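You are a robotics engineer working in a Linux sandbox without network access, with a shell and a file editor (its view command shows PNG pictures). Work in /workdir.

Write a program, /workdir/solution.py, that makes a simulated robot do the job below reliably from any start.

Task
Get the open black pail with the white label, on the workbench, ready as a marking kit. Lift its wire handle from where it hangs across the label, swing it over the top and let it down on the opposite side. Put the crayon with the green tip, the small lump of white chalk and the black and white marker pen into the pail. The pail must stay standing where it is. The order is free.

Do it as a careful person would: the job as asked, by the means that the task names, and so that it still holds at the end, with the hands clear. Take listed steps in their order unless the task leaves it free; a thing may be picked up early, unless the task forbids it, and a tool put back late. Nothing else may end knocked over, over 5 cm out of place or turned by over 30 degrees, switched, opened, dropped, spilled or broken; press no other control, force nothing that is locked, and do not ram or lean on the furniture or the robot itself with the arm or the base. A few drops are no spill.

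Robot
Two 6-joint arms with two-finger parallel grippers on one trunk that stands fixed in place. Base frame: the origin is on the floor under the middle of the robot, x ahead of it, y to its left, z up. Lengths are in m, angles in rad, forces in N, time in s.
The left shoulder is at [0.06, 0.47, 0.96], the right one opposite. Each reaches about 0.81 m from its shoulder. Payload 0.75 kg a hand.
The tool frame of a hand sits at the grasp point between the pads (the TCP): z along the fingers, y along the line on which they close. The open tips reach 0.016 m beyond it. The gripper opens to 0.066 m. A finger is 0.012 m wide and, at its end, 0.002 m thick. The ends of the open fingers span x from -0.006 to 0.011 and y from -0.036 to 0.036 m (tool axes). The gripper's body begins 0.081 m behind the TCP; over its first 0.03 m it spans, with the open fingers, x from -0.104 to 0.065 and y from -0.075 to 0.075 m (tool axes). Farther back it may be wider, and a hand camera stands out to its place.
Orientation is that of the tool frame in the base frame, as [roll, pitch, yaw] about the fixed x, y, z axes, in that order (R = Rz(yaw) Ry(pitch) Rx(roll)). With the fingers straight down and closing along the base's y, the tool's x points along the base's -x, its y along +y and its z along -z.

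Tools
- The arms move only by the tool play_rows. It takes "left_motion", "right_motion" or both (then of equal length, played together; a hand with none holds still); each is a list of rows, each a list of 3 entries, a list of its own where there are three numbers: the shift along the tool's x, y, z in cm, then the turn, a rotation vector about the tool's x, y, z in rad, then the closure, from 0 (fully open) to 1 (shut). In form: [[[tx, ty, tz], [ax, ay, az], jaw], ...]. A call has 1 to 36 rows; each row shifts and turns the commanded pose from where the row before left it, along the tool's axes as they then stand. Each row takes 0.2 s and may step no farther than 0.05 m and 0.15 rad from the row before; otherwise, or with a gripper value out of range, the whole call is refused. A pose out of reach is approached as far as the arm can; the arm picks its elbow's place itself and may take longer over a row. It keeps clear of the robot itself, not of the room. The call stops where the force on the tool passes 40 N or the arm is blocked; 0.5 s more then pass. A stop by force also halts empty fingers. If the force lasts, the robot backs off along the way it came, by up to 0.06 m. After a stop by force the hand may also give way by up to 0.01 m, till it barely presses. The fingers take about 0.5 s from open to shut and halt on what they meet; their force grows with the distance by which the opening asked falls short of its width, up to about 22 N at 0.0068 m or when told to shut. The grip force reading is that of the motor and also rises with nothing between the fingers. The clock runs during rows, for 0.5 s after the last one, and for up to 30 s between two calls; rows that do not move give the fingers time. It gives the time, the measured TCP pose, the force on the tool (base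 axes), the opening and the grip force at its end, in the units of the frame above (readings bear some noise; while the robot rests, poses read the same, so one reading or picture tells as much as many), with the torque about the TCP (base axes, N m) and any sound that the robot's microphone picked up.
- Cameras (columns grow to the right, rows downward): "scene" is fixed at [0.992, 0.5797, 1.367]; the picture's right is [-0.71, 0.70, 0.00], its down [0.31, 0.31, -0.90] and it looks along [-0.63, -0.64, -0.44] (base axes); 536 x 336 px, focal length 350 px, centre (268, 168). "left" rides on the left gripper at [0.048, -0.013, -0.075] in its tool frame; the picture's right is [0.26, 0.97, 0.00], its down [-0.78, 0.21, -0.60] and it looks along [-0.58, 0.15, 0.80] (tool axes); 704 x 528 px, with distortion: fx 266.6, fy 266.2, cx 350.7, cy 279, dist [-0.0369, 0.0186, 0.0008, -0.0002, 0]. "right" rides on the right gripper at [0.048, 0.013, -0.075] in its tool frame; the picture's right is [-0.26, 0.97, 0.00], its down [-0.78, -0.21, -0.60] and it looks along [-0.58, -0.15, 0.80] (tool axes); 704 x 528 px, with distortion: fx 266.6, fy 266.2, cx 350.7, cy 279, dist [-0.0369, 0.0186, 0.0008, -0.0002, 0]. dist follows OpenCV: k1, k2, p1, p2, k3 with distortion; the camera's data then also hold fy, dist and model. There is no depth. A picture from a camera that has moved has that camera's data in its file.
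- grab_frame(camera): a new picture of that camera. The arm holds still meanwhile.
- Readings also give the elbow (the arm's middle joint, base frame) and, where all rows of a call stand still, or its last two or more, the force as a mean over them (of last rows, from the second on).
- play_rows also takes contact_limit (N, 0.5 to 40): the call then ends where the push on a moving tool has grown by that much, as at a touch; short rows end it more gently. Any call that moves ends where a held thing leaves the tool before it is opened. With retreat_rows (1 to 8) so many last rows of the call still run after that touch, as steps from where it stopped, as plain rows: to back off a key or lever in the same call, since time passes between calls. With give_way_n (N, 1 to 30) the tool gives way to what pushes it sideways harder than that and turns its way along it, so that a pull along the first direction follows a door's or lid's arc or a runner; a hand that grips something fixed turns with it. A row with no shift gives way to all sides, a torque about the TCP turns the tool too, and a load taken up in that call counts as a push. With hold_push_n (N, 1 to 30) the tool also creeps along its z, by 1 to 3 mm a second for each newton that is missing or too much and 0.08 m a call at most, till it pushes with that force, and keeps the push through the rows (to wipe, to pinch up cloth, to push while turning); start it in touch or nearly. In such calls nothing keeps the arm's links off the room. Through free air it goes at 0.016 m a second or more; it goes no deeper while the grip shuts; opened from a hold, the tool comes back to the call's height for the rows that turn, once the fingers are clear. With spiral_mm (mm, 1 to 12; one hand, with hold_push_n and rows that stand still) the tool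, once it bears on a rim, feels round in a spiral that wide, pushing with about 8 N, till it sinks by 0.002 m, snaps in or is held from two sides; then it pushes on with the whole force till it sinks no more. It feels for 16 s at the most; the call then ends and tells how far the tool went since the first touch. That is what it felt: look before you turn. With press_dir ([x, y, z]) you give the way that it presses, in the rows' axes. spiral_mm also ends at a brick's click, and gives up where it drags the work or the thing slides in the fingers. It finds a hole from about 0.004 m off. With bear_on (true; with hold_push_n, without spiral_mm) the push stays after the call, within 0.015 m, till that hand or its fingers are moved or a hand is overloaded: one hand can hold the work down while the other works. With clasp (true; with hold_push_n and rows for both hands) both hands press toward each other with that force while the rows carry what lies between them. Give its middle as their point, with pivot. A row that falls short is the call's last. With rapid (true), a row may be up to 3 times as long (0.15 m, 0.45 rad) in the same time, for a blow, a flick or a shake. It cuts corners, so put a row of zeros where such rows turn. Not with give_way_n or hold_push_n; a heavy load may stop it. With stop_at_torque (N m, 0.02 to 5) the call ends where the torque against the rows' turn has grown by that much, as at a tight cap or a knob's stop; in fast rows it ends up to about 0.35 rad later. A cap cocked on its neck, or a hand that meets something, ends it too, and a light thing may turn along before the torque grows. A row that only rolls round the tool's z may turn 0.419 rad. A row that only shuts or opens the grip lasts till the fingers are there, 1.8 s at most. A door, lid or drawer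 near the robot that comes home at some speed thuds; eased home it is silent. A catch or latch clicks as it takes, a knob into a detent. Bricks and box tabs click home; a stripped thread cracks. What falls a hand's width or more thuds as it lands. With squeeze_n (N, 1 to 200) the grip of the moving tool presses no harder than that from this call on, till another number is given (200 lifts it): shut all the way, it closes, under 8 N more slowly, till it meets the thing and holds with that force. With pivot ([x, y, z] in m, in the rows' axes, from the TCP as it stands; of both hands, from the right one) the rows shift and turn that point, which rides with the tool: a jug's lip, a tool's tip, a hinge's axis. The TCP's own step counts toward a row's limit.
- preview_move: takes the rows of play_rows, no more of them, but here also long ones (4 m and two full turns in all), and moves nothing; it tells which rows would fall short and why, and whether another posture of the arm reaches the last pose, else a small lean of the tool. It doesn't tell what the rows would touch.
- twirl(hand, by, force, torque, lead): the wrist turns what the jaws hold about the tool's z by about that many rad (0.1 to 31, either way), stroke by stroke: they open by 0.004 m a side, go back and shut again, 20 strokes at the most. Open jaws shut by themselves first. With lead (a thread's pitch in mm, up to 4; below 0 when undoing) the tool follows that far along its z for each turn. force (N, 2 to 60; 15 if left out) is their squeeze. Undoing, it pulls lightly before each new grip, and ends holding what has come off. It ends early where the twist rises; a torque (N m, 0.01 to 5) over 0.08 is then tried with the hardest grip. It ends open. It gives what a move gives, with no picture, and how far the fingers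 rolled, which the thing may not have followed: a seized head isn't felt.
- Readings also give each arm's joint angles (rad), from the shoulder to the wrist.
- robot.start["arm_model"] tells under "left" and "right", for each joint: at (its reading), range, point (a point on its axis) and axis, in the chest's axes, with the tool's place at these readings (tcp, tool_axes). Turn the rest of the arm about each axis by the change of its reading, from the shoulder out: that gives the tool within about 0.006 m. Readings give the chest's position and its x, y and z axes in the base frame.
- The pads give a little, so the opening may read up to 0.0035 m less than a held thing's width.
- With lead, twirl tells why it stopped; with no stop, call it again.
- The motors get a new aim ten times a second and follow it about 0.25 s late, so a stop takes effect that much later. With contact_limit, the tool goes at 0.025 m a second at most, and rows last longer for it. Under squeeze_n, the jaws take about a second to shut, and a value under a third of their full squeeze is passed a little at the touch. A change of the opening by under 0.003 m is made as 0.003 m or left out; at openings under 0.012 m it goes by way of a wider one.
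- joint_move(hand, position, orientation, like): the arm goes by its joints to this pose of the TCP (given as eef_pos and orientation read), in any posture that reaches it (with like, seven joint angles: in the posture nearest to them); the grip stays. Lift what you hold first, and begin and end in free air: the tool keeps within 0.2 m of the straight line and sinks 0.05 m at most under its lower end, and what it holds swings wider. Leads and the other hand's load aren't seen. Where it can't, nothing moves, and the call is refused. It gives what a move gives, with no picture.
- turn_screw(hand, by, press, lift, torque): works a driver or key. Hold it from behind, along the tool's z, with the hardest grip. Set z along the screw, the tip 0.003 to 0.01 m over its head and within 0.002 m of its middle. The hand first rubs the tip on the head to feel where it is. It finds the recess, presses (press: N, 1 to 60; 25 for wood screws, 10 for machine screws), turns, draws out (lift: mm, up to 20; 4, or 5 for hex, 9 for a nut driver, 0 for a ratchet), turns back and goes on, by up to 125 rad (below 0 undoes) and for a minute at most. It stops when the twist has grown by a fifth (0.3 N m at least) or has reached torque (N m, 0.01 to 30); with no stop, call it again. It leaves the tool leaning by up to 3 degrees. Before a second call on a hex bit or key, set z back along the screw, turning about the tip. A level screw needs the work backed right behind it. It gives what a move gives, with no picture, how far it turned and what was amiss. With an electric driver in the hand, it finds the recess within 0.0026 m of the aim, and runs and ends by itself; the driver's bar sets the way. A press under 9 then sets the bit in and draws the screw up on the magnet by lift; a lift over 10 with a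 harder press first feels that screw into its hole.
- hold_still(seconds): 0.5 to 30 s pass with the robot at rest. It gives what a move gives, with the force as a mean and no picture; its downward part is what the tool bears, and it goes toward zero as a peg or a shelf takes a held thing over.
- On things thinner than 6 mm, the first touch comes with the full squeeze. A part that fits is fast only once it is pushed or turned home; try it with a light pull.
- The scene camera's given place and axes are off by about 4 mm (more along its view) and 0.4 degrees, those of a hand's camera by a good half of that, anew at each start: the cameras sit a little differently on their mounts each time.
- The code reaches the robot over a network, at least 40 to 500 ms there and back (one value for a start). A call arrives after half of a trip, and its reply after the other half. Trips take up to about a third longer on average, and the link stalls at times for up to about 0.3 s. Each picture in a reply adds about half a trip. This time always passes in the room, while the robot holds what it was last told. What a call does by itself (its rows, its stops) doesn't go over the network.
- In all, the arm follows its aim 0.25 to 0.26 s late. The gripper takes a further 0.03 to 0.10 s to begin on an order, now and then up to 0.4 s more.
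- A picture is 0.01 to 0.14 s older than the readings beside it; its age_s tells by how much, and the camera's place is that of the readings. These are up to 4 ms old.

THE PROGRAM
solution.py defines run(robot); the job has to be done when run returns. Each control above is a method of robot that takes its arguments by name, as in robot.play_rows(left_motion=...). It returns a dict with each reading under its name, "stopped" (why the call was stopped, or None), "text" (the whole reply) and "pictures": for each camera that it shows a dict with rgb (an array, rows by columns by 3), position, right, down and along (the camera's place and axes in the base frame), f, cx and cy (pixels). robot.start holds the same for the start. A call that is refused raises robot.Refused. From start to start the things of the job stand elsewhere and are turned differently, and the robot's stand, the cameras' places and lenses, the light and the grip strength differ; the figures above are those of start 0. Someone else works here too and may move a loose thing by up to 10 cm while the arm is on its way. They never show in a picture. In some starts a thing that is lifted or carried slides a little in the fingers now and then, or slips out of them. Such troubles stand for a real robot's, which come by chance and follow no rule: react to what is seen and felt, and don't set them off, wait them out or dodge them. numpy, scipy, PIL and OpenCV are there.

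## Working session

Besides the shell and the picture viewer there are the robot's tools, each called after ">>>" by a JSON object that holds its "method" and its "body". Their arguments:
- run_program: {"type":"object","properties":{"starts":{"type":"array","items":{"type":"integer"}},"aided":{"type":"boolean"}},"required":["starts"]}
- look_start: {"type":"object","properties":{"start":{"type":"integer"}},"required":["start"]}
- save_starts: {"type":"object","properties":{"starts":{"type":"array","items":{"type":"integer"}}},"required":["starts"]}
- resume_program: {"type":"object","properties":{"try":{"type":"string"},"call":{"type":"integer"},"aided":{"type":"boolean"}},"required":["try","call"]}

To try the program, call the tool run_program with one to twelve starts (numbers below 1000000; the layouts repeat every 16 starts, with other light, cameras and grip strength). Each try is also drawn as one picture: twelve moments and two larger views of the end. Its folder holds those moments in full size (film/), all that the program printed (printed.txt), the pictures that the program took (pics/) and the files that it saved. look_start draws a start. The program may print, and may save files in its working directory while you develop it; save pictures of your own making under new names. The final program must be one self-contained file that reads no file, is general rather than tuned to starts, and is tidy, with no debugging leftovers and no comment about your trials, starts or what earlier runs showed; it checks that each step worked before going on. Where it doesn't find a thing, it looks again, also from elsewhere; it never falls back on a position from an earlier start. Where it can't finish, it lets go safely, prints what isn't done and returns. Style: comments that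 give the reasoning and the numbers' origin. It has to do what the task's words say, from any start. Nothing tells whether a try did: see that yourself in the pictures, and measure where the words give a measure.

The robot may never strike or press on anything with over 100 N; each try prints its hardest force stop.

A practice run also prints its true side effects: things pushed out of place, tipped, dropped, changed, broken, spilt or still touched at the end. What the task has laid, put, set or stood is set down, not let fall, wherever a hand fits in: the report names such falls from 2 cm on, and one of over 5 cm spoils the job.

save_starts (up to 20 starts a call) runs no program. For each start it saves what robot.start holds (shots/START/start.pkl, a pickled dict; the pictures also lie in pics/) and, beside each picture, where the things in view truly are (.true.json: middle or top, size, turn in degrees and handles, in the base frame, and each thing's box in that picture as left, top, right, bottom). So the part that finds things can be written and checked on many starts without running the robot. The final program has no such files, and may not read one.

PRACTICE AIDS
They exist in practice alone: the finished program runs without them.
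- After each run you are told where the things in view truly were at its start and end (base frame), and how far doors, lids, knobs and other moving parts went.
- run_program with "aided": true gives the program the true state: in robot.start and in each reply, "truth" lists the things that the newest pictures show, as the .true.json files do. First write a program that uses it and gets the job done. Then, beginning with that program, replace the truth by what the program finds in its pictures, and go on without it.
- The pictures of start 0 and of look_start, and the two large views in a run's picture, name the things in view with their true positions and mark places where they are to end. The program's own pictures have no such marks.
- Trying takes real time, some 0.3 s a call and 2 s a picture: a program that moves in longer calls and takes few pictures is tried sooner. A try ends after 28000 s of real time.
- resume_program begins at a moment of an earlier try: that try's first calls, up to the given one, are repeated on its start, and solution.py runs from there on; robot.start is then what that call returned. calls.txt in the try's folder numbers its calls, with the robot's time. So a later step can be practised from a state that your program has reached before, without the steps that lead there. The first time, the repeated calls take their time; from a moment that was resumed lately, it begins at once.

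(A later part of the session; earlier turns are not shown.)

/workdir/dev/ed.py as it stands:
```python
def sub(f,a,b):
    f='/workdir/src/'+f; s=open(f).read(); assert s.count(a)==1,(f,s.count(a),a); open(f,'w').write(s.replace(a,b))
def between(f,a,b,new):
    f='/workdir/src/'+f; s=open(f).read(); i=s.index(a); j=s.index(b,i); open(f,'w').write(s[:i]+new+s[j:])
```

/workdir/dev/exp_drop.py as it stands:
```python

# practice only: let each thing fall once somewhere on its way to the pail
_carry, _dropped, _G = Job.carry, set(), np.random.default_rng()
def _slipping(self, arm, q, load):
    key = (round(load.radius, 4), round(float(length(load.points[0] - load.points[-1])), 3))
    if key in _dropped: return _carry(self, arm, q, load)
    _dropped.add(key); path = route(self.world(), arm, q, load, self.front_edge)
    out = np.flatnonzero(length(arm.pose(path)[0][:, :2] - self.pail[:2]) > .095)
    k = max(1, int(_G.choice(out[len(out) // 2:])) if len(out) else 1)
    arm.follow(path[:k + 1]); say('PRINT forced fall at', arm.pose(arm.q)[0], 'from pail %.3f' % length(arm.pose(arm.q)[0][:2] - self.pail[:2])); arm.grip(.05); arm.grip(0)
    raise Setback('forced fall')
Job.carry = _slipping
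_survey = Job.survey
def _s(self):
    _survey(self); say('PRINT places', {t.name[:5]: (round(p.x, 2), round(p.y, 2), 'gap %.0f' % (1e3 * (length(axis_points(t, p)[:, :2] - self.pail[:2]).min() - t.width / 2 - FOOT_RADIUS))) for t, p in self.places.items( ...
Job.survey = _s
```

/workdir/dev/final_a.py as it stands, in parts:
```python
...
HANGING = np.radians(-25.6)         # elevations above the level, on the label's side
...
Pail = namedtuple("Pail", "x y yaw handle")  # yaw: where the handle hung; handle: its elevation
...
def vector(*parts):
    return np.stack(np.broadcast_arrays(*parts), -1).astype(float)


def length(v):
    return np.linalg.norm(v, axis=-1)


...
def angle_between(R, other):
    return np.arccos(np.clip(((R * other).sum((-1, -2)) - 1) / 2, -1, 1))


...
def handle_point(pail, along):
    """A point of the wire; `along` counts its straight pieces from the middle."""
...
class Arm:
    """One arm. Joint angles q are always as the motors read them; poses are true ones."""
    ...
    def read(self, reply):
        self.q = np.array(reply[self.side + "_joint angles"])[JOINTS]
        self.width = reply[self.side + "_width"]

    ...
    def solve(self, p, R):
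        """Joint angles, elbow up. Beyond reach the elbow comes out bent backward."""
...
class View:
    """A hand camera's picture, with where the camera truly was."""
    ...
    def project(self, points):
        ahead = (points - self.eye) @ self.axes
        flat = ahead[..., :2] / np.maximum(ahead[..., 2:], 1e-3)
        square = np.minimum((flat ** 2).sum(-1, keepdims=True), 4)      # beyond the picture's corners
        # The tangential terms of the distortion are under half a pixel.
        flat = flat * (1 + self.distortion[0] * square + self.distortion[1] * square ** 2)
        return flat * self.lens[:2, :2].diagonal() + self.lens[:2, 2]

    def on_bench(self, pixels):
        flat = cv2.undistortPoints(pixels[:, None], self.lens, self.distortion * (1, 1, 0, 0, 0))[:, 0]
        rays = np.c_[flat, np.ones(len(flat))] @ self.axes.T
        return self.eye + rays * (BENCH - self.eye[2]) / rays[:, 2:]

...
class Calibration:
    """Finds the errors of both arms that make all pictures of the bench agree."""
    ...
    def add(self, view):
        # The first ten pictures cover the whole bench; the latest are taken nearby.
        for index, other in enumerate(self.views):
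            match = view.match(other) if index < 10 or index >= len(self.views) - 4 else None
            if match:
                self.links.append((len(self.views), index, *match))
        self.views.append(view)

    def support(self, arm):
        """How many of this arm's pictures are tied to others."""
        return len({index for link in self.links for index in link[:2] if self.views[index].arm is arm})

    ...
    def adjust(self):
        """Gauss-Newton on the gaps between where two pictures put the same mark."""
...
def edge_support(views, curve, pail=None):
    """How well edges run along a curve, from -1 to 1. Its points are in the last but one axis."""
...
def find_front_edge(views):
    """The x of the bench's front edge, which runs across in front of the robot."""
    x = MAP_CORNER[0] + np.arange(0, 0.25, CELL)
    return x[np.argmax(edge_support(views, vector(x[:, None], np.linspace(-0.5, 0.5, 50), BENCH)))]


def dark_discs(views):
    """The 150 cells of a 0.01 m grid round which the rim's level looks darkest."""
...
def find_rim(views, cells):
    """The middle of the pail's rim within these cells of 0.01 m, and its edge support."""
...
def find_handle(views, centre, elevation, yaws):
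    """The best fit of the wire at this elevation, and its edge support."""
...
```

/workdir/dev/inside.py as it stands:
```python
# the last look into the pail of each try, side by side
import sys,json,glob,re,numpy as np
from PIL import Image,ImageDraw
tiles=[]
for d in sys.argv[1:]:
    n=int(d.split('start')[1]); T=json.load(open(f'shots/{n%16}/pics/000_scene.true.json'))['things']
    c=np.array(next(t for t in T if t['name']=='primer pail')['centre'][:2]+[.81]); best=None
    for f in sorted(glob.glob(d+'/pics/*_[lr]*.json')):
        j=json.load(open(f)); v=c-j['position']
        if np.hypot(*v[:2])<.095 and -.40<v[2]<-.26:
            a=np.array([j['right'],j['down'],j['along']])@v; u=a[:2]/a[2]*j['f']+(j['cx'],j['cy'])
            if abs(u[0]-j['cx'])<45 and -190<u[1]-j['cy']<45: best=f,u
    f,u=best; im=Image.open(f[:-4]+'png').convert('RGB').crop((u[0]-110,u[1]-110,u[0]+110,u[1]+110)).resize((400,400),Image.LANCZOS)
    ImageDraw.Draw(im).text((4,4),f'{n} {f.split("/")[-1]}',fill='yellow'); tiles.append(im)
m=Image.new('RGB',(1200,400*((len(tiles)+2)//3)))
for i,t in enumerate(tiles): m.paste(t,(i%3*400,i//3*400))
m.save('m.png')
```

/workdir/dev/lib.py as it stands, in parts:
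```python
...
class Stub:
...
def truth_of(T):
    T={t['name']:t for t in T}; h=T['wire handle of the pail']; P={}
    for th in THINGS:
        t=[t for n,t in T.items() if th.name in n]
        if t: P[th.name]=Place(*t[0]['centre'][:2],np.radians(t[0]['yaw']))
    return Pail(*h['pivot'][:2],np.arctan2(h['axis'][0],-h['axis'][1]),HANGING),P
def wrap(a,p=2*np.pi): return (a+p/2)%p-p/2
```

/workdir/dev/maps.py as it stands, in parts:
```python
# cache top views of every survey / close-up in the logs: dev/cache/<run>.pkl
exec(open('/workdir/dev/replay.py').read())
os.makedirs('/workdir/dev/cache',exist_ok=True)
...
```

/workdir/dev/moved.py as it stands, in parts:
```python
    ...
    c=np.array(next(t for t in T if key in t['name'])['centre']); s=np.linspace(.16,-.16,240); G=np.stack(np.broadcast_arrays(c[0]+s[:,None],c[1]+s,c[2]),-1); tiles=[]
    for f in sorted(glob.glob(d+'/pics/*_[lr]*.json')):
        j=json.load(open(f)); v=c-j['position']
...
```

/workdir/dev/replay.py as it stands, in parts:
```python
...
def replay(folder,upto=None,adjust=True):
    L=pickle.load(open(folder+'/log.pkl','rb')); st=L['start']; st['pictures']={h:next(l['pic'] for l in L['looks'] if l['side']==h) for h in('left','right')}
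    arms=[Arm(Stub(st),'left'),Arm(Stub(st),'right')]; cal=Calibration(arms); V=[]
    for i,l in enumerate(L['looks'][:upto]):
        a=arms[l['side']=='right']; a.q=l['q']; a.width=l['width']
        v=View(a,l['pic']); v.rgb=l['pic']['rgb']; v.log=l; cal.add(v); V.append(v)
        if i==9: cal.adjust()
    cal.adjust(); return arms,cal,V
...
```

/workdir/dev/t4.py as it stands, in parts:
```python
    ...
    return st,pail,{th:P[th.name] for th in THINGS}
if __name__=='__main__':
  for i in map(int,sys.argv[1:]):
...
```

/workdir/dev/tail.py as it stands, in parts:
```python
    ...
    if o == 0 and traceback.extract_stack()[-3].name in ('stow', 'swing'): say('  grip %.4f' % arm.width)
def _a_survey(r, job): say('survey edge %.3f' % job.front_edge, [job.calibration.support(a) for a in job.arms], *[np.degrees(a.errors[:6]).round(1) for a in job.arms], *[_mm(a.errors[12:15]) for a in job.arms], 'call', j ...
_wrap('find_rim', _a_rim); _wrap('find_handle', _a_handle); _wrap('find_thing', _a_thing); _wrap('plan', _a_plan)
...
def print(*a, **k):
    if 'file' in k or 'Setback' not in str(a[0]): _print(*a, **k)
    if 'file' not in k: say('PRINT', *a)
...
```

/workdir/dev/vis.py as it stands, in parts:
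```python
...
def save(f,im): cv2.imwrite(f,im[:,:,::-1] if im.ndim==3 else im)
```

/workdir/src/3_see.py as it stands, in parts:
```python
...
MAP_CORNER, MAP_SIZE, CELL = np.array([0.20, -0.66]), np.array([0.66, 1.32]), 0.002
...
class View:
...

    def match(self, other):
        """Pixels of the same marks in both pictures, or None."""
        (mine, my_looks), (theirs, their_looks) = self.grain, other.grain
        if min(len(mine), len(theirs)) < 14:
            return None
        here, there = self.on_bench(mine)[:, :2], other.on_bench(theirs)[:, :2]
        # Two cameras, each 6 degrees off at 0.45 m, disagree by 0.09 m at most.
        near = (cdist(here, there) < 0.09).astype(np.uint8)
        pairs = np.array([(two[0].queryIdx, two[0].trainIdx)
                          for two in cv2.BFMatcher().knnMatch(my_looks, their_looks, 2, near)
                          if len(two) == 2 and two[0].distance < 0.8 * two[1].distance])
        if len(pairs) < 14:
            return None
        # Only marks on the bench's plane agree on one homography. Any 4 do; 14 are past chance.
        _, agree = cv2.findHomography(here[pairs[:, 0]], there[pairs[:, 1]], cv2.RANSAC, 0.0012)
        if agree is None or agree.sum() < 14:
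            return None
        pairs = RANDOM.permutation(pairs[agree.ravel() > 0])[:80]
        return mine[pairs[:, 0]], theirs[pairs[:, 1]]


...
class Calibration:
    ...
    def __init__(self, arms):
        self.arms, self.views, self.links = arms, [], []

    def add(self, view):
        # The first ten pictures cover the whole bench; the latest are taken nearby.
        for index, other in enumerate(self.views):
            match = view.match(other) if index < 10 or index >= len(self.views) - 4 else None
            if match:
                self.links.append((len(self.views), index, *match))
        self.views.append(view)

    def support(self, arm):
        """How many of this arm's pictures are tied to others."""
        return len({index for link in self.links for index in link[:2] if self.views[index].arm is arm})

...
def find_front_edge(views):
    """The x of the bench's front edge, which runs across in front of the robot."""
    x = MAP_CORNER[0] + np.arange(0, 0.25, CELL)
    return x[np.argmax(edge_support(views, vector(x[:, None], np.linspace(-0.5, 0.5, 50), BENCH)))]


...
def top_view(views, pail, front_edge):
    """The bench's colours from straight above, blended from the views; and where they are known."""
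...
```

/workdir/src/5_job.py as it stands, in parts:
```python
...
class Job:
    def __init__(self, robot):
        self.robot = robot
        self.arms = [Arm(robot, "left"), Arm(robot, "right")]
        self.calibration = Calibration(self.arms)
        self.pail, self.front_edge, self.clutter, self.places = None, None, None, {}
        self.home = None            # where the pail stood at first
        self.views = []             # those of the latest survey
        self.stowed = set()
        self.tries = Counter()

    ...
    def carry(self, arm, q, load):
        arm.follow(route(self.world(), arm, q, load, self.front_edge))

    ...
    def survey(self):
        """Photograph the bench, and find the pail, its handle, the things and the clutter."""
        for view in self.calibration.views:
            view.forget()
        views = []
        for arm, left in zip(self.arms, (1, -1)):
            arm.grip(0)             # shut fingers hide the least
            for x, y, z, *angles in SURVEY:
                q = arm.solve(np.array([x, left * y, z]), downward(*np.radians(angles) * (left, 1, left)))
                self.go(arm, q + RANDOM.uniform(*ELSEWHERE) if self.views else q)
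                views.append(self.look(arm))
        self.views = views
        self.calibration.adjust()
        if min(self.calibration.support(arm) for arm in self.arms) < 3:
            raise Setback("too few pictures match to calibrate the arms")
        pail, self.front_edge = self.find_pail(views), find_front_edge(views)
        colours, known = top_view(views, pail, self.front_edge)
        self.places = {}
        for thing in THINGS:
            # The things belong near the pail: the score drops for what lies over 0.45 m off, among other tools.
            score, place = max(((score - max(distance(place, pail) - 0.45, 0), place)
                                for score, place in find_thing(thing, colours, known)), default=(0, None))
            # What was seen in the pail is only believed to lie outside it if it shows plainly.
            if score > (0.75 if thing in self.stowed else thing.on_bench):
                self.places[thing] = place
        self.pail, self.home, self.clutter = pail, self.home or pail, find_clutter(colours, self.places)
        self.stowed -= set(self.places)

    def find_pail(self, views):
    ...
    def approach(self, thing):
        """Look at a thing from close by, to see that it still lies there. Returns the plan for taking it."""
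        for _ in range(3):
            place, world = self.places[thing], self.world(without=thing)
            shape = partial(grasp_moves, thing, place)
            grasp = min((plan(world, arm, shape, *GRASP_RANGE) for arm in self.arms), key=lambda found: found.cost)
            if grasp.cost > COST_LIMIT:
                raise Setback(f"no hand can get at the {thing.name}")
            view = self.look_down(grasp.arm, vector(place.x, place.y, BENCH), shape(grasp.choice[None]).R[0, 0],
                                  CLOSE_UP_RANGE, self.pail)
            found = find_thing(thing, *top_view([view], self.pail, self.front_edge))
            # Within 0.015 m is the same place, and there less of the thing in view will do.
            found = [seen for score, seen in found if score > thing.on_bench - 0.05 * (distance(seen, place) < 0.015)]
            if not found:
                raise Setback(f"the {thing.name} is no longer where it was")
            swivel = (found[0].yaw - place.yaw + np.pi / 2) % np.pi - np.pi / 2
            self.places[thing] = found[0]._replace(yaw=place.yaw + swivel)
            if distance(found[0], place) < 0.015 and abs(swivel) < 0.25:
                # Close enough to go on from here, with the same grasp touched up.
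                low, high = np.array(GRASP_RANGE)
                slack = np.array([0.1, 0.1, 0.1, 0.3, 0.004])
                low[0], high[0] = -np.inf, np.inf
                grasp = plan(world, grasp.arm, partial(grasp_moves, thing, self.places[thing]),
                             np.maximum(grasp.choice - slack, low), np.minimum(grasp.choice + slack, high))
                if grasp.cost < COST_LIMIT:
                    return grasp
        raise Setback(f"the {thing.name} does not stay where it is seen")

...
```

```bash
cd /workdir; python3 dev/moved.py 112:marker 114:crayon 2016:chalk; cp m.png m2.png; python3 dev/inside.py runs/030_*
```

```text
(no output)
```

View /workdir/m.png

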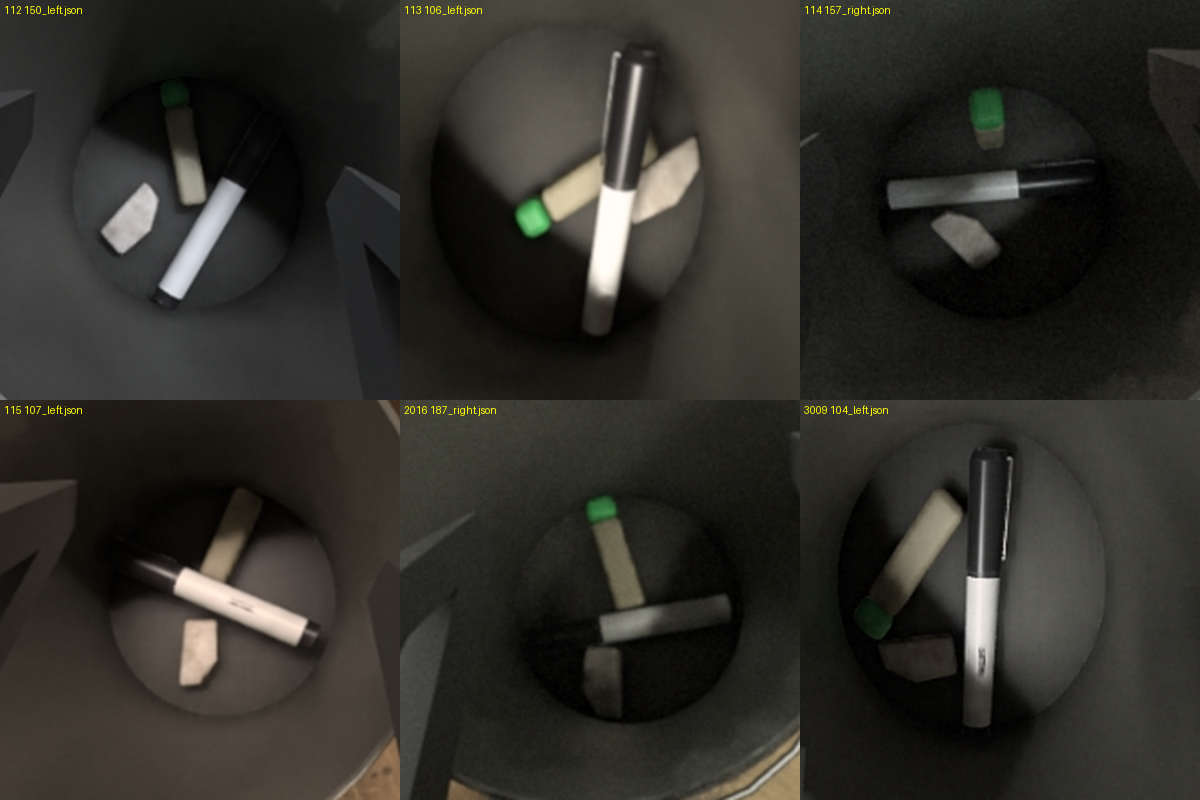

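View /workdir/m2.png

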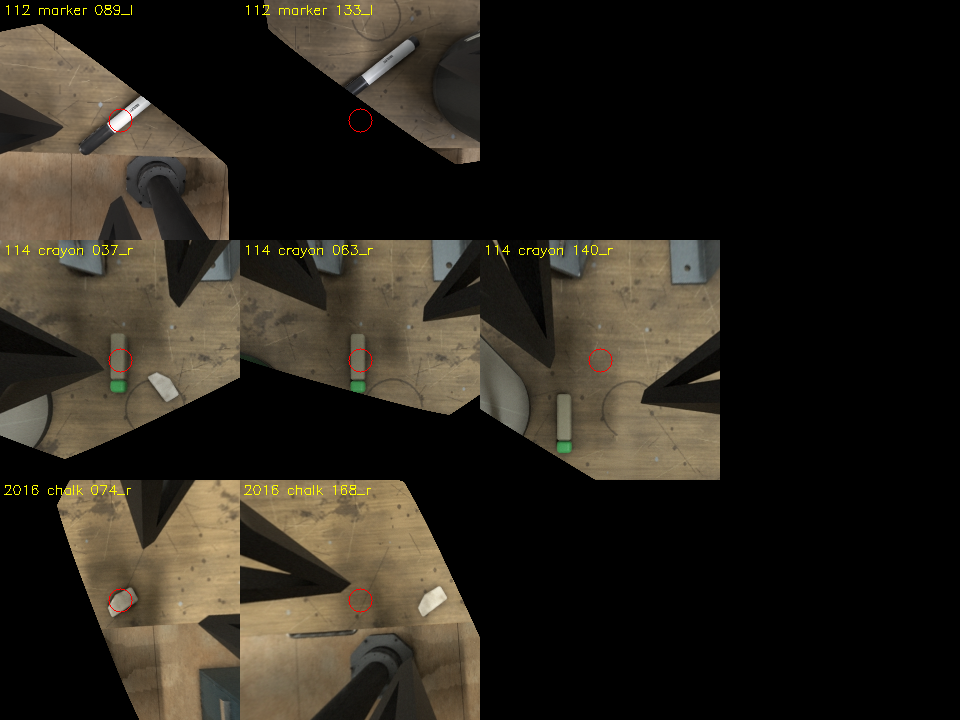

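>>> {"method": "save_starts", "body": {"starts": [2016]}}

```text
shots/2016: start.pkl, pics/000_scene.true.json, pics/000_right.true.json, pics/000_left.true.json
```

```bash
cd /workdir; cat dev/lib.py; cat dev/replay.py; ls runs/030_start2016/pics/*.png | head -26 | xargs -n1 basename | tr '\n' ' '; cat runs/030_start2016/pics/007_left.json | tr -d ' \n'
```

```text
import glob,pickle,time,sys,os
sys.path.insert(0,'/workdir/dev')
exec(''.join(open(f).read() for f in sorted(glob.glob('/workdir/src/*.py'))))
from vis import mont,save,poly
np.set_printoptions(suppress=True,linewidth=220,precision=3)
class Stub:
    def __init__(s,st): s.start=st
def truth_of(T):
    T={t['name']:t for t in T}; h=T['wire handle of the pail']; P={}
    for th in THINGS:
        t=[t for n,t in T.items() if th.name in n]
        if t: P[th.name]=Place(*t[0]['centre'][:2],np.radians(t[0]['yaw']))
    return Pail(*h['pivot'][:2],np.arctan2(h['axis'][0],-h['axis'][1]),HANGING),P
def wrap(a,p=2*np.pi): return (a+p/2)%p-p/2
# rebuild the views of a run from its log.pkl
exec(open('/workdir/dev/lib.py').read())
def replay(folder,upto=None,adjust=True):
    L=pickle.load(open(folder+'/log.pkl','rb')); st=L['start']; st['pictures']={h:next(l['pic'] for l in L['looks'] if l['side']==h) for h in('left','right')}
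    arms=[Arm(Stub(st),'left'),Arm(Stub(st),'right')]; cal=Calibration(arms); V=[]
    for i,l in enumerate(L['looks'][:upto]):
        a=arms[l['side']=='right']; a.q=l['q']; a.width=l['width']
        v=View(a,l['pic']); v.rgb=l['pic']['rgb']; v.log=l; cal.add(v); V.append(v)
        if i==9: cal.adjust()
    cal.adjust(); return arms,cal,V
def draw(v,pail=None):
    im=v.rgb.copy(); im[(v.free<.5)&(cv2.dilate(v.free,np.ones((3,3)))>.5)]=(255,0,255)
    if pail:
        c=ring(pail[:2],RIM_RADIUS,RIM,60); poly(im,v.project(np.r_[c,c[:1]]),(0,255,0))
        poly(im,v.project(handle_point(pail,np.linspace(-6,6,13))),(255,0,0))
    return im
000_left.png 000_right.png 000_scene.png 007_left.png 009_left.png 012_left.png 014_left.png 017_left.png 022_right.png 024_right.png 027_right.png 030_right.png 032_right.png 045_left.png 047_left.png 050_left.png 052_left.png 055_left.png 060_right.png 062_right.png 065_right.png 067_right.png 070_right.png 074_right.png 092_left.png 094_left.png {"position":[0.3221,0.3556,1.1742],"right":[0.9997,0.0058,-0.0253],"down":[0.0142,-0.9374,0.3479],"along":[-0.0217,-0.3481,-0.9372],"f":266.6,"cx":350.7,"cy":279.0,"fy":266.2,"dist":[-0.0369,0.0186,0.0008,-0.0002,0],"model":"radial","age_s":0.015}
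```

```bash
cd /workdir; cat > dev/replay2.py <<'E'
# rebuild the survey views of an unaided run from its pictures (joint angles by IK from the camera pose)
exec(open('/workdir/dev/lib.py').read())
import json
from PIL import Image
def load(f):
    j=json.load(open(f)); j['rgb']=np.asarray(Image.open(f[:-4]+'png').convert('RGB')); return j
def replay2(folder,files):
    n=int(folder.split('start')[1]); st=pickle.load(open(f'shots/{n if os.path.exists(f"shots/{n}") else n%16}/start.pkl','rb'))
    arms=[Arm(Stub(st),'left'),Arm(Stub(st),'right')]; cal=Calibration(arms); V=[]
    for f in files:
        a=arms['right' in f.split('/')[-1]]; j=load(f); C=Rotation.from_matrix(np.array([j[w] for w in('right','down','along')]).T).as_matrix()
        R=C@a.mount[1].T; a.q=a.solve(np.array(j['position'])-R@a.mount[0],R); a.width=0
        v=View(a,j); v.rgb=j['rgb']; cal.add(v); V.append(v)
    cal.adjust(); return arms,cal,V
if __name__=='__main__':
    d=sys.argv[1]; F=[f for f in sorted(glob.glob(d+'/pics/*_[lr]*.json')) if '/000' not in f]
    tp,_=truth_of(json.load(open(f"shots/{int(d.split('start')[1])%16}/pics/000_scene.true.json"))['things']); ims=[]
    for k in map(int,sys.argv[2:]):
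        arms,cal,V=replay2(d,F[:k+10] if k else F[:10]); V=V[-10:]
        c,s=find_rim(V,dark_discs(V)); p,w=find_handle(V,c,HANGING,np.radians(np.arange(0,360,2)))
        al=np.linspace(-6,6,49); yaws=np.radians(np.arange(0,360,2)); sup=edge_support(V,handle_point(Pail(c[0],c[1],yaws[:,None],HANGING),al),Pail(*c,0,HANGING))
        print('rim %.2f'%s,c-tp[:2],'wire %.2f dyaw %.1f'%(w,np.degrees(wrap(p.yaw-tp.yaw))),'best elsewhere %.2f'%sup[np.abs(wrap(yaws-tp.yaw))>.3].max(),[cal.support(a) for a in arms],[np.degrees(a.errors[:6]).round(1) for a in arms])
        print(' each',np.array([edge_support([v],handle_point(p,al),p) for v in V]).round(2))
        for v in V:
            u=v.project(vector(*c,.93)); im=v.rgb.copy()
            for q in v.project(handle_point(p,np.linspace(-6,6,13))): cv2.circle(im,tuple(int(x) for x in q),1,(255,0,0),-1)
            ims.append(cv2.getRectSubPix(im,(240,240),tuple(map(float,np.clip(u,0,(703,527))))))
    Image.fromarray(np.vstack([np.hstack(ims[i:i+5]) for i in range(0,len(ims),5)])).save('m.png')
E
python3 dev/replay2.py runs/030_start2016 0 10
```

```text
rim 0.64 [-0.002  0.003] wire 0.38 dyaw 1.0 best elsewhere 0.15 [5, 5] [array([-1.4,  0.1,  0.2,  2.1,  2.1,  0.1]), array([ 0.6, -0. , -0. , -0. , -1. ,  3.7])]
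 each [0.   0.   0.   0.15 0.28 0.   0.   0.12 0.29 0.25]
rim 0.46 [-0.005  0.006] wire 0.33 dyaw -3.7 best elsewhere 0.12 [10, 10] [array([-1.9, -1.3,  2.3,  3.2,  1.5,  1. ]), array([ 1.4,  0.3, -0.3,  0. , -0.9,  3.7])]
 each [ 0.    0.09  0.    0.11 -0.01  0.    0.    0.3   0.3   0.13]
```

View /workdir/m.png

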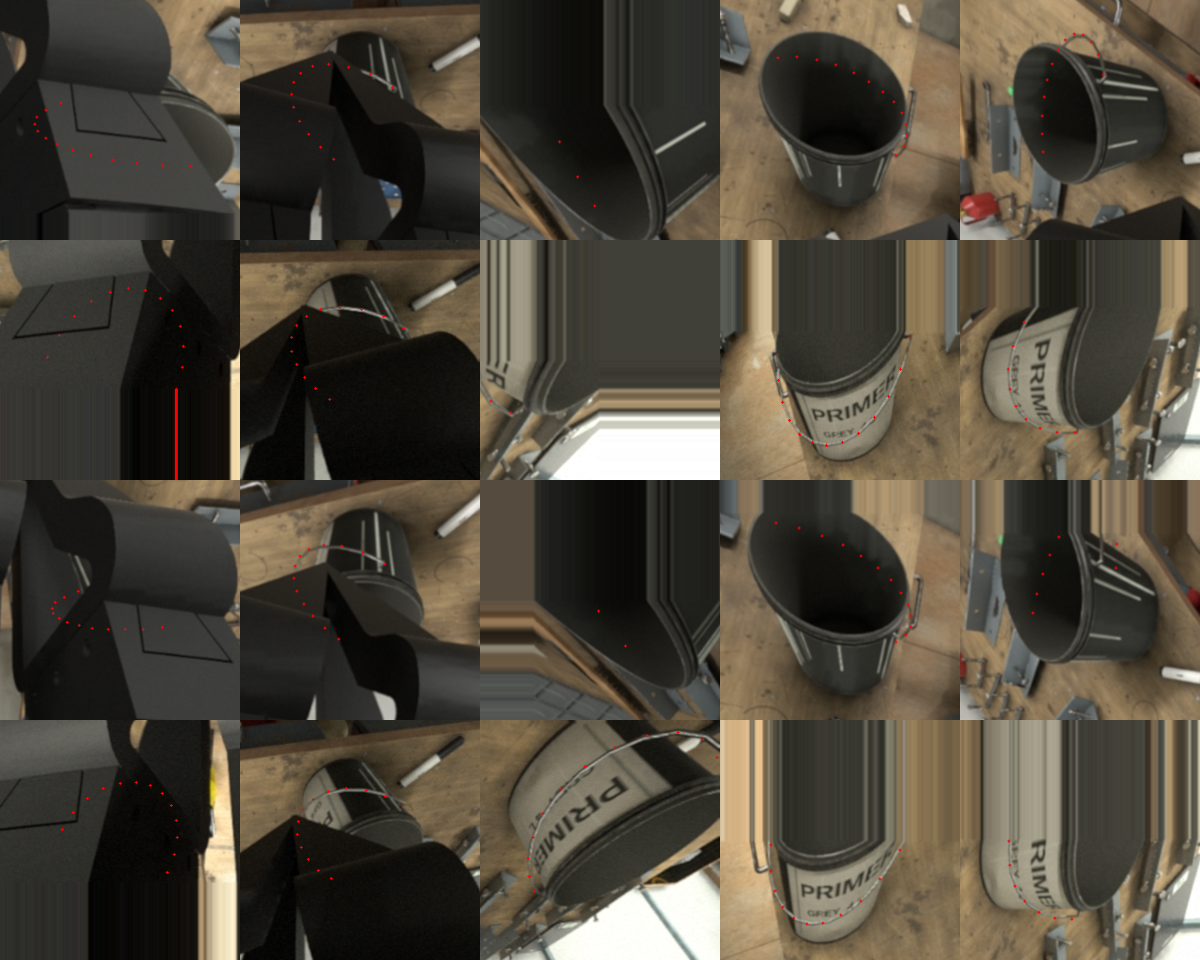

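```bash
cd /workdir; cat > dev/t9.py <<'E'
__name__='x'; exec(open('/workdir/dev/replay2.py').read())
d=sys.argv[1]; F=[f for f in sorted(glob.glob(d+'/pics/*_[lr]*.json')) if '/000' not in f]
for n in map(int,sys.argv[2:]):
    arms,cal,V=replay2(d,F[:n]); out=[]
    for i,j,a,b in cal.links:
        g=length((V[i].on_bench(a)-V[j].on_bench(b))); out.append((float(np.median(g)*1e3),i,j,len(a)))
    print(n,len(out),'links; worst',[('%.1f'%g,i,j,k) for g,i,j,k in sorted(out)[::-1][:6]],'median %.2f'%np.median([o[0] for o in out]))
    print(' cross',[(i,j,k) for g,i,j,k in out if V[i].arm is not V[j].arm])
    print(' jitter deg',np.array([np.degrees(length(v.jitter[3:])) for v in V]).round(2),[np.degrees(a.errors[:6]).round(1) for a in arms])
    print(' age',[json.load(open(f))['age_s'] for f in F[:n]])
E
python3 dev/t9.py runs/030_start2016 10 20; sed -n '1,40p' runs/030_start2016/calls.txt | awk '{printf "%s:%s:%s ",$1,$2,substr($4,1,4)}'
```

```text
10 18 links; worst [('6.3', 4, 0, 53), ('2.7', 4, 1, 27), ('1.7', 6, 4, 15), ('1.4', 3, 2, 21), ('1.2', 1, 0, 51), ('1.1', 7, 3, 15)] median 0.73
 cross [(6, 1, 34), (6, 4, 15), (7, 3, 15), (8, 3, 37)]
 jitter deg [0.28 0.32 0.17 0.17 0.43 0.06 0.02 0.03 0.02 0.08] [array([-1.4,  0.1,  0.2,  2.1,  2.1,  0.1]), array([ 0.6, -0. , -0. , -0. , -1. ,  3.7])]
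 age [0.015, 0.024, 0.023, 0.045, 0.044, 0.036, 0.015, 0.047, 0.02, 0.042]
20 77 links; worst [('25.3', 14, 2, 34), ('23.3', 14, 11, 44), ('22.2', 14, 1, 20), ('21.6', 14, 0, 80), ('15.5', 10, 4, 53), ('15.4', 4, 0, 53)] median 0.74
 cross [(6, 1, 34), (6, 4, 15), (7, 3, 15), (8, 3, 37), (11, 6, 32), (11, 9, 19), (13, 8, 25), (16, 0, 14), (16, 1, 38), (16, 4, 16), (18, 3, 17)]
 jitter deg [0.46 0.2  0.24 0.23 0.72 0.1  0.03 0.07 0.07 0.08 0.62 0.21 0.51 0.2  1.37 0.1  0.03 0.09 0.08 0.03] [array([-1.9, -1.1,  2. ,  3.1,  1.6,  1. ]), array([ 1.3,  0.3, -0.3,  0. , -0.9,  3.7])]
 age [0.015, 0.024, 0.023, 0.045, 0.044, 0.036, 0.015, 0.047, 0.02, 0.042, 0.041, 0.02, 0.026, 0.035, 0.024, 0.03, 0.032, 0.025, 0.021, 0.033]
1:1.9:join 2:3.9:join 3:5.0:play 4:10.4:play 5:10.5:grab 6:15.1:play 7:15.1:grab 8:18.9:play 9:18.9:grab 10:23.7:play 11:23.8:grab 12:27.5:play 13:27.6:grab 14:29.0:play 15:30.7:play 16:36.1:play 17:36.2:grab 18:40.8:play 19:40.9:grab 20:44.8:play 21:44.8:grab 22:49.9:play 23:50.0:grab 24:53.8:play 25:53.9:grab 26:55.9:join 27:56.8:play 28:58.8:play 29:60.8:play 30:61.5:join 31:62.4:join 32:63.1:join 33:63.9:play 34:69.1:play 35:69.1:grab 36:73.6:play 37:73.6:grab 38:77.5:play 39:77.6:grab 40:82.5:play 
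```

```bash
cd /workdir; cat > dev/t10.py <<'E'
exec(open('/workdir/dev/replay.py').read())
from multiprocessing import Pool
def one(d):
    arms,cal,V=replay(d,10); res=np.zeros(10)
    for i,j,a,b in cal.links:
        g=np.median(length(V[i].on_bench(a)-V[j].on_bench(b)))*1e3; res[i]=max(res[i],g); res[j]=max(res[j],g)
    drift=[np.degrees(angle_between(v.mount[1],v.arm.mount[1])) for v in V]
    return '%s jit %s res %s drift %.2f'%(d[5:],(np.array([np.degrees(length(v.jitter[3:])) for v in V])*100).round().astype(int),res.round(1),max(drift))
if __name__=='__main__':
    for l in Pool(3).imap(one,sys.argv[1:]): print(l)
E
python3 dev/t10.py runs/024_* runs/025_* runs/027_*
```

```text
024_start32 jit [26 23 19 22 27  8  6  9  6  9] res [5.1 1.4 1.6 0.8 5.1 1.3 1.2 0.6 0.6 1. ] drift 105.22
024_start35 jit [10  6 10 11  8  5  5  7 11  1] res [0.7 0.9 0.7 0.6 0.7 0.7 0.7 0.8 0.8 0.9] drift 105.20
024_start44 jit [ 5  6 11  7  3  8  6  9  7  7] res [0.7 0.7 0.7 0.7 0.7 0.6 0.7 0.7 0.6 0.6] drift 105.36
024_start45 jit [ 6  8  3  2  3 10  6 10  6 10] res [ 0.6 76.8  0.9  0.9  0.6  0.5 76.8  0.7  0.7  0.6] drift 105.20
024_start46 jit [ 6  1  7 11  5  9  6  7  5 10] res [0.5 0.9 0.8 0.9 0.9 0.9 0.9 1.1 1.3 1.3] drift 105.22
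024_start47 jit [8 7 6 5 3 8 6 8 5 7] res [0.6 0.8 0.8 1.  0.6 0.6 1.  0.8 0.7 0.7] drift 105.44
025_start48 jit [20 17 14 11 21 11  6  5  3 14] res [ 5.  75.9  0.8  0.8  5.   8.2 75.9  0.8  0.8  8.2] drift 105.14
025_start49 jit [ 6  6  8  7  6 11  3  9  9  7] res [ 0.7  0.8  0.9  0.9 43.7  0.6  0.8  0.6  0.9 43.7] drift 105.18
025_start52 jit [ 6  9 10 10  5  7  3  8  3 14] res [0.6 0.7 0.7 0.7 0.7 0.6 0.8 0.8 0.7 0.6] drift 105.77
025_start54 jit [ 8  5  6  7  7  7  5  4 11  7] res [0.5 0.6 1.  1.  0.8 0.6 0.8 1.  1.  1. ] drift 105.24
025_start57 jit [3 3 4 6 2 3 6 5 7 2] res [0.7 0.9 0.7 1.  0.6 0.8 0.7 1.  0.8 0.9] drift 105.40
025_start63 jit [11  4 10  9  4  7  3  6  7  5] res [0.6 0.8 0.7 0.7 0.5 0.8 0.6 0.6 0.6 0.7] drift 105.45
027_start50 jit [ 4  2  9 10  3  7  5  8  4  4] res [0.7 0.7 0.7 0.8 1.  0.7 0.7 0.8 1.  0.6] drift 105.27
027_start51 jit [ 4  3  9  8 10  7  8 13  6  9] res [0.7 0.7 0.6 0.6 0.7 0.6 0.7 0.6 0.6 0.7] drift 105.33
027_start55 jit [6 5 8 6 4 7 4 5 8 4] res [0.8 1.  1.  0.9 0.9 0.6 0.8 0.8 0.7 0.7] drift 105.18
027_start56 jit [5 7 6 5 9 6 4 7 7 6] res [0.7 0.8 0.7 0.8 0.9 0.5 0.9 0.8 0.7 0.6] drift 105.35
027_start58 jit [5 5 6 9 2 9 5 6 7 9] res [0.6 0.6 0.6 0.6 0.6 0.6 0.6 0.6 0.6 0.6] drift 105.23
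027_start61 jit [9 6 7 5 7 9 4 6 7 4] res [ 0.6 84.4  0.8  0.9  0.8  0.5 84.4  0.6  0.6  0.9] drift 105.26
```

```bash
cd /workdir; python3 - <<'E'
from PIL import Image
fs=['007_left','017_left','045_left','055_left']
m=Image.new('RGB',(1056,792))
for i,f in enumerate(fs): m.paste(Image.open(f'runs/030_start2016/pics/{f}.png').resize((528,396)),(i%2*528,i//2*396))
m.save('m.png')
E
```

```text
(no output)
```

View /workdir/m.png

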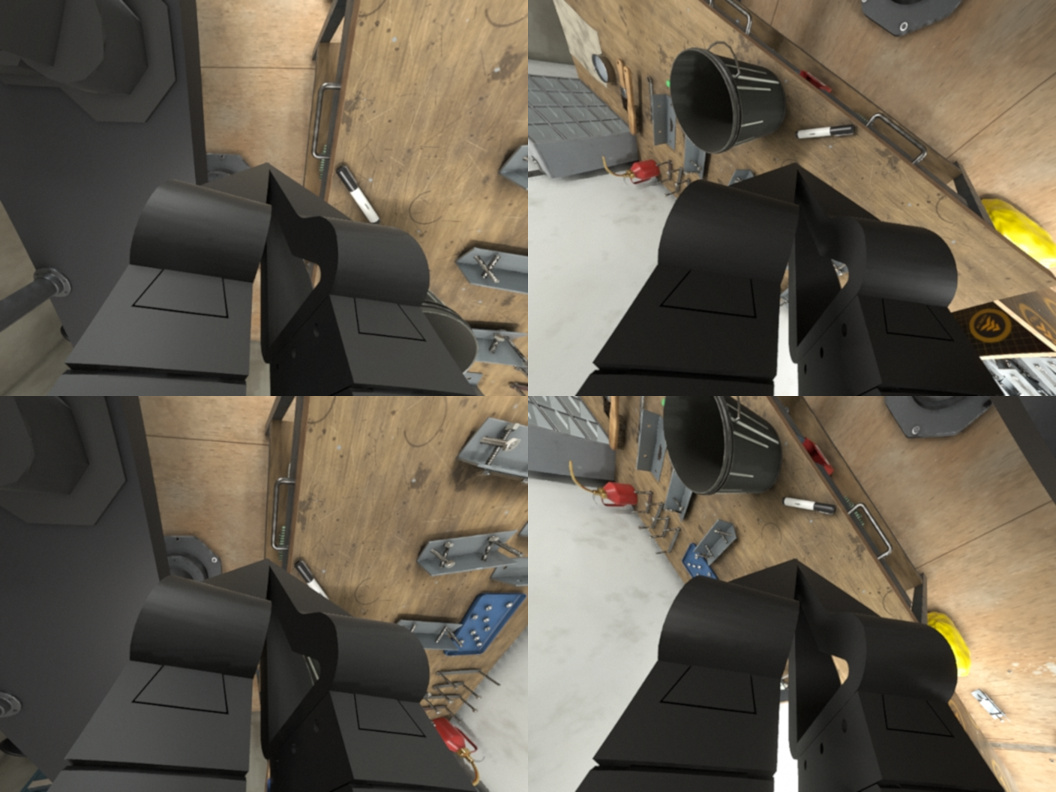

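```bash
cd /workdir; cat > /tmp/t.py <<'E'
__name__='x'; exec(open('/workdir/dev/replay2.py').read())
d='runs/030_start2016'; F=[f for f in sorted(glob.glob(d+'/pics/*_[lr]*.json')) if '/000' not in f]
arms,cal,V=replay2(d,F[:20]); e=find_front_edge(V); print('edge',e)
o=[(np.median(length(V[i].on_bench(a)-V[j].on_bench(b)))*1e3,i,j,(V[i].on_bench(a)[:,0]<e).mean()) for i,j,a,b in cal.links]
print([('%.1f'%g,i,j,'%.2f'%s) for g,i,j,s in sorted(o)[::-1] if g>3 or s>.3])
E
python3 /tmp/t.py
```

```text
edge 0.41800000000000004
[('25.4', 14, 2, '0.00'), ('23.5', 14, 11, '0.00'), ('22.4', 14, 1, '0.00'), ('21.3', 14, 0, '1.00'), ('15.5', 10, 4, '1.00'), ('15.1', 4, 0, '1.00'), ('9.5', 14, 10, '1.00'), ('5.8', 14, 4, '1.00')]
```

```bash
cd /workdir; cat > /tmp/e.py <<'E'
import sys; sys.path.insert(0,'/workdir/dev')
from ed import *
S,J='3_see.py','5_job.py'
sub(S,'''    def match(self, other):
        """Pixels of the same marks in both pictures, or None."""''','''    def match(self, other, front_edge):
        """Pixels of the same marks behind the bench's front edge in both pictures, or None."""''')
sub(S,'''        near = (cdist(here, there) < 0.09).astype(np.uint8)
''','''        near = np.uint8((cdist(here, there) < 0.09) & (here[:, :1] > front_edge) & (there[:, 0] > front_edge))
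''')
sub(S,'''        self.arms, self.views, self.links = arms, [], []
''','''        self.arms, self.views, self.links = arms, [], []
        self.front_edge = -np.inf
''')
sub(S,'''            match = view.match(other) if index''','''            match = view.match(other, self.front_edge) if index''')
sub(S,'''    def support(self, arm):''','''    def leave_out_floor(self):
        """The floor in front of the bench is wooden too, and would pass for its top.

        A first rough calibration is good enough to find the edge between them.
        """
        self.adjust()
        self.front_edge = find_front_edge(self.views[-10:])
        views, self.views, self.links = self.views, [], []
        for view in views:
            self.add(view)

    def support(self, arm):''')
sub(J,'''        self.views = views
        self.calibration.adjust()
''','''        self.views = views
        if self.pail is None:
            self.calibration.leave_out_floor()
        self.calibration.adjust()
''')
E
python3 /tmp/e.py; sed -i 's/    if i==9: cal.adjust()/    if i==9: cal.leave_out_floor(); cal.adjust()/' dev/replay.py; sed -i 's/cal.add(v); V.append(v)$/cal.add(v); V.append(v)\n        if len(V)==10: cal.leave_out_floor()/' dev/replay2.py; sed -i "s/ drift %.2f'%/ %s'%/; s/,max(drift))/,'edge %.3f %.3f links %d sup %s'%(cal.front_edge,find_front_edge(V),len(cal.links),[cal.support(a) for a in arms]))/" dev/t10.py; python3 dev/t10.py runs/024_* runs/025_* runs/027_*; python3 dev/replay2.py runs/030_start2016 0 10
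```

```text
024_start32 jit [3 1 2 6 4 7 4 8 6 9] res [0.6 0.8 0.6 0.7 1.2 1.2 0.7 0.7 0.6 0.7] edge 0.422 0.420 links 27 sup [5, 5]
024_start35 jit [10  7  8  9  8  6  7  6 10  2] res [0.9 0.9 0.7 0.9 0.6 0.7 0.9 0.9 0.7 0.9] edge 0.378 0.378 links 24 sup [5, 5]
024_start44 jit [ 6  6 11  7  4  8  5  8  5  6] res [0.7 0.7 0.7 0.7 0.6 0.6 0.7 0.6 0.6 0.7] edge 0.324 0.324 links 26 sup [5, 5]
024_start45 jit [ 4  8  5  7  7 10  6 10  5 10] res [0.6 0.7 0.9 0.9 0.9 0.6 0.9 0.6 0.6 0.8] edge 0.422 0.420 links 21 sup [5, 5]
024_start46 jit [ 7  2  6 10  3  6  5  6  6  7] res [0.5 0.6 0.8 0.9 0.8 0.8 0.8 1.1 1.  1.1] edge 0.324 0.324 links 24 sup [5, 5]
024_start47 jit [7 6 5 3 4 9 5 8 6 7] res [0.6 0.9 0.9 0.6 0.6 0.6 0.6 0.6 0.7 0.7] edge 0.376 0.376 links 25 sup [5, 5]
025_start48 jit [5 5 4 2 2 8 4 5 5 5] res [0.5 0.6 0.8 0.6 0.9 0.6 0.6 0.9 0.8 0.6] edge 0.426 0.424 links 24 sup [5, 5]
025_start49 jit [ 9  5 10  7  6 12  4 11  9  8] res [0.7 0.8 1.  0.8 0.9 0.6 0.9 0.6 1.  0.6] edge 0.376 0.376 links 25 sup [5, 5]
025_start52 jit [ 6 10 11  9  5  8  3  9  3 14] res [0.6 0.6 0.6 0.8 0.7 0.6 0.7 0.8 0.7 0.7] edge 0.316 0.316 links 28 sup [5, 5]
025_start54 jit [ 8  5  5  4  6  8  4  5 10  9] res [0.5 0.6 0.8 1.  0.7 0.7 0.8 1.  1.1 1.1] edge 0.278 0.278 links 26 sup [5, 5]
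025_start57 jit [3 3 3 4 1 3 4 4 6 2] res [0.7 0.7 0.7 0.7 0.6 0.6 0.7 0.7 0.7 0.6] edge 0.382 0.382 links 24 sup [5, 5]
025_start63 jit [12  5 11  8  3  8  4  7  7  6] res [0.5 0.7 0.7 0.6 0.6 0.6 0.6 0.6 0.5 0.6] edge 0.376 0.376 links 28 sup [5, 5]
027_start50 jit [ 2  4 10  9  3  7  6  7  5  4] res [0.6 0.9 0.6 0.7 1.  0.9 0.7 0.7 1.  0.6] edge 0.376 0.376 links 28 sup [5, 5]
027_start51 jit [ 3  4  9  8 10  5  7 12  5 10] res [ 0.7  0.6  0.6 74.2  0.7 74.2  0.7  0.6  0.7  0.7] edge 0.380 0.380 links 28 sup [5, 5]
027_start55 jit [7 5 9 6 4 9 2 7 9 5] res [1.  0.9 0.9 0.9 0.9 0.6 1.  0.7 0.7 0.7] edge 0.328 0.328 links 27 sup [5, 5]
027_start56 jit [ 7  7  7  6 11  6  5  7  7  7] res [0.7 0.8 0.7 0.9 0.8 0.6 0.8 0.8 0.9 0.6] edge 0.318 0.318 links 21 sup [5, 5]
027_start58 jit [6 4 6 7 1 7 4 6 7 7] res [0.6 0.6 0.8 0.6 0.5 0.6 0.8 0.7 0.6 0.6] edge 0.372 0.372 links 31 sup [5, 5]
027_start61 jit [6 6 6 7 4 9 3 7 7 4] res [0.6 0.8 0.7 0.7 0.7 0.5 0.7 0.6 0.6 0.8] edge 0.424 0.422 links 26 sup [5, 5]
rim 0.65 [-0.002  0.004] wire 0.39 dyaw 0.7 best elsewhere 0.15 [5, 5] [array([-1.8,  0. , -0.1,  2.7,  2.4,  0.3]), array([ 0.7,  0.3, -0.3,  0. , -0.9,  3.6])]
 each [0.   0.   0.   0.16 0.29 0.   0.   0.12 0.29 0.25]
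rim 0.60 [-0.001  0.005] wire 0.41 dyaw 0.4 best elsewhere 0.12 [10, 10] [array([-1.7,  0.3, -0.3,  2.7,  2.4,  0.3]), array([ 0.7,  0.5, -0.4,  0. , -0.9,  3.6])]
 each [0.   0.24 0.   0.15 0.08 0.   0.   0.36 0.3  0.14]
```

```bash
cd /workdir; cat > /tmp/e.py <<'E'
import sys; sys.path.insert(0,'/workdir/dev')
from ed import *
S,J='3_see.py','5_job.py'
between(S,'''    def leave_out_floor(self):''','''    def support(self, arm):''','''    def leave_out_floor(self, survey):
        """Match anew behind the bench's edge: the floor before it is wooden too, and passes for its top.

        A rough calibration, floor and all, is good enough to find that edge in a survey's views.
        """
        self.adjust()
        self.front_edge = find_front_edge(survey)
        views, self.views, self.links = self.views, [], []
        for view in views:
            self.add(view)

''')
sub(S,'''    x = MAP_CORNER[0] + np.arange(0, 0.25, CELL)
''','''    x = np.arange(MAP_CORNER[0], 0.48, CELL)        # any farther, and a pail on it would be out of reach
''')
sub(J,'''self.calibration.leave_out_floor()''','''self.calibration.leave_out_floor(views)''')
sub(J,'''        self.pail, self.front_edge, self.clutter, self.places = None, None, None, {}
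''','''        self.pail, self.clutter, self.places = None, None, {}
''')
sub(J,'''q, load, self.front_edge))''','''q, load, self.calibration.front_edge))''')
sub(J,'''        pail, self.front_edge = self.find_pail(views), find_front_edge(views)
        colours, known = top_view(views, pail, self.front_edge)
''','''        pail = self.find_pail(views)
        colours, known = top_view(views, pail, self.calibration.front_edge)
''')
sub(J,'''self.pail, self.front_edge))''','''self.pail, self.calibration.front_edge))''')
E
python3 /tmp/e.py; grep -n "front_edge" src/5_job.py; sed -i 's/job.front_edge/job.calibration.front_edge/' dev/tail.py; sed -i 's/self.front_edge/self.calibration.front_edge/' dev/exp_drop.py; sed -i 's/leave_out_floor()/leave_out_floor(V)/' dev/replay.py dev/replay2.py; awk 'length>120{print FILENAME": "FNR": "length}' src/*.py; python3 dev/t10.py runs/024_start32 runs/025_start54 runs/027_start61 runs/025_start52 runs/027_start56 runs/024_start46 | sed 's/jit.*res/res/'; ./build.sh -d
```

```text
50:        arm.follow(route(self.world(), arm, q, load, self.calibration.front_edge))
75:        colours, known = top_view(views, pail, self.calibration.front_edge)
132:            found = find_thing(thing, *top_view([view], self.pail, self.calibration.front_edge))
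024_start32 res [0.6 0.8 0.6 0.7 1.2 1.2 0.7 0.7 0.6 0.7] edge 0.422 0.420 links 27 sup [5, 5]
025_start54 res [0.5 0.6 0.8 1.  1.  0.6 1.  1.  1.1 1.1] edge 0.278 0.278 links 26 sup [5, 5]
027_start61 res [0.6 0.7 0.6 0.7 0.9 0.5 0.7 0.9 0.6 0.7] edge 0.424 0.422 links 27 sup [5, 5]
025_start52 res [0.6 0.6 0.6 0.8 0.6 0.6 0.7 0.8 0.7 0.7] edge 0.316 0.316 links 28 sup [5, 5]
027_start56 res [0.6 0.8 0.6 0.9 0.8 0.6 0.8 0.8 0.9 0.7] edge 0.318 0.318 links 21 sup [5, 5]
024_start46 res [0.5 0.7 0.8 0.9 0.8 0.8 0.8 1.2 1.  1.2] edge 0.324 0.324 links 24 sup [5, 5]
1415 solution.py
```

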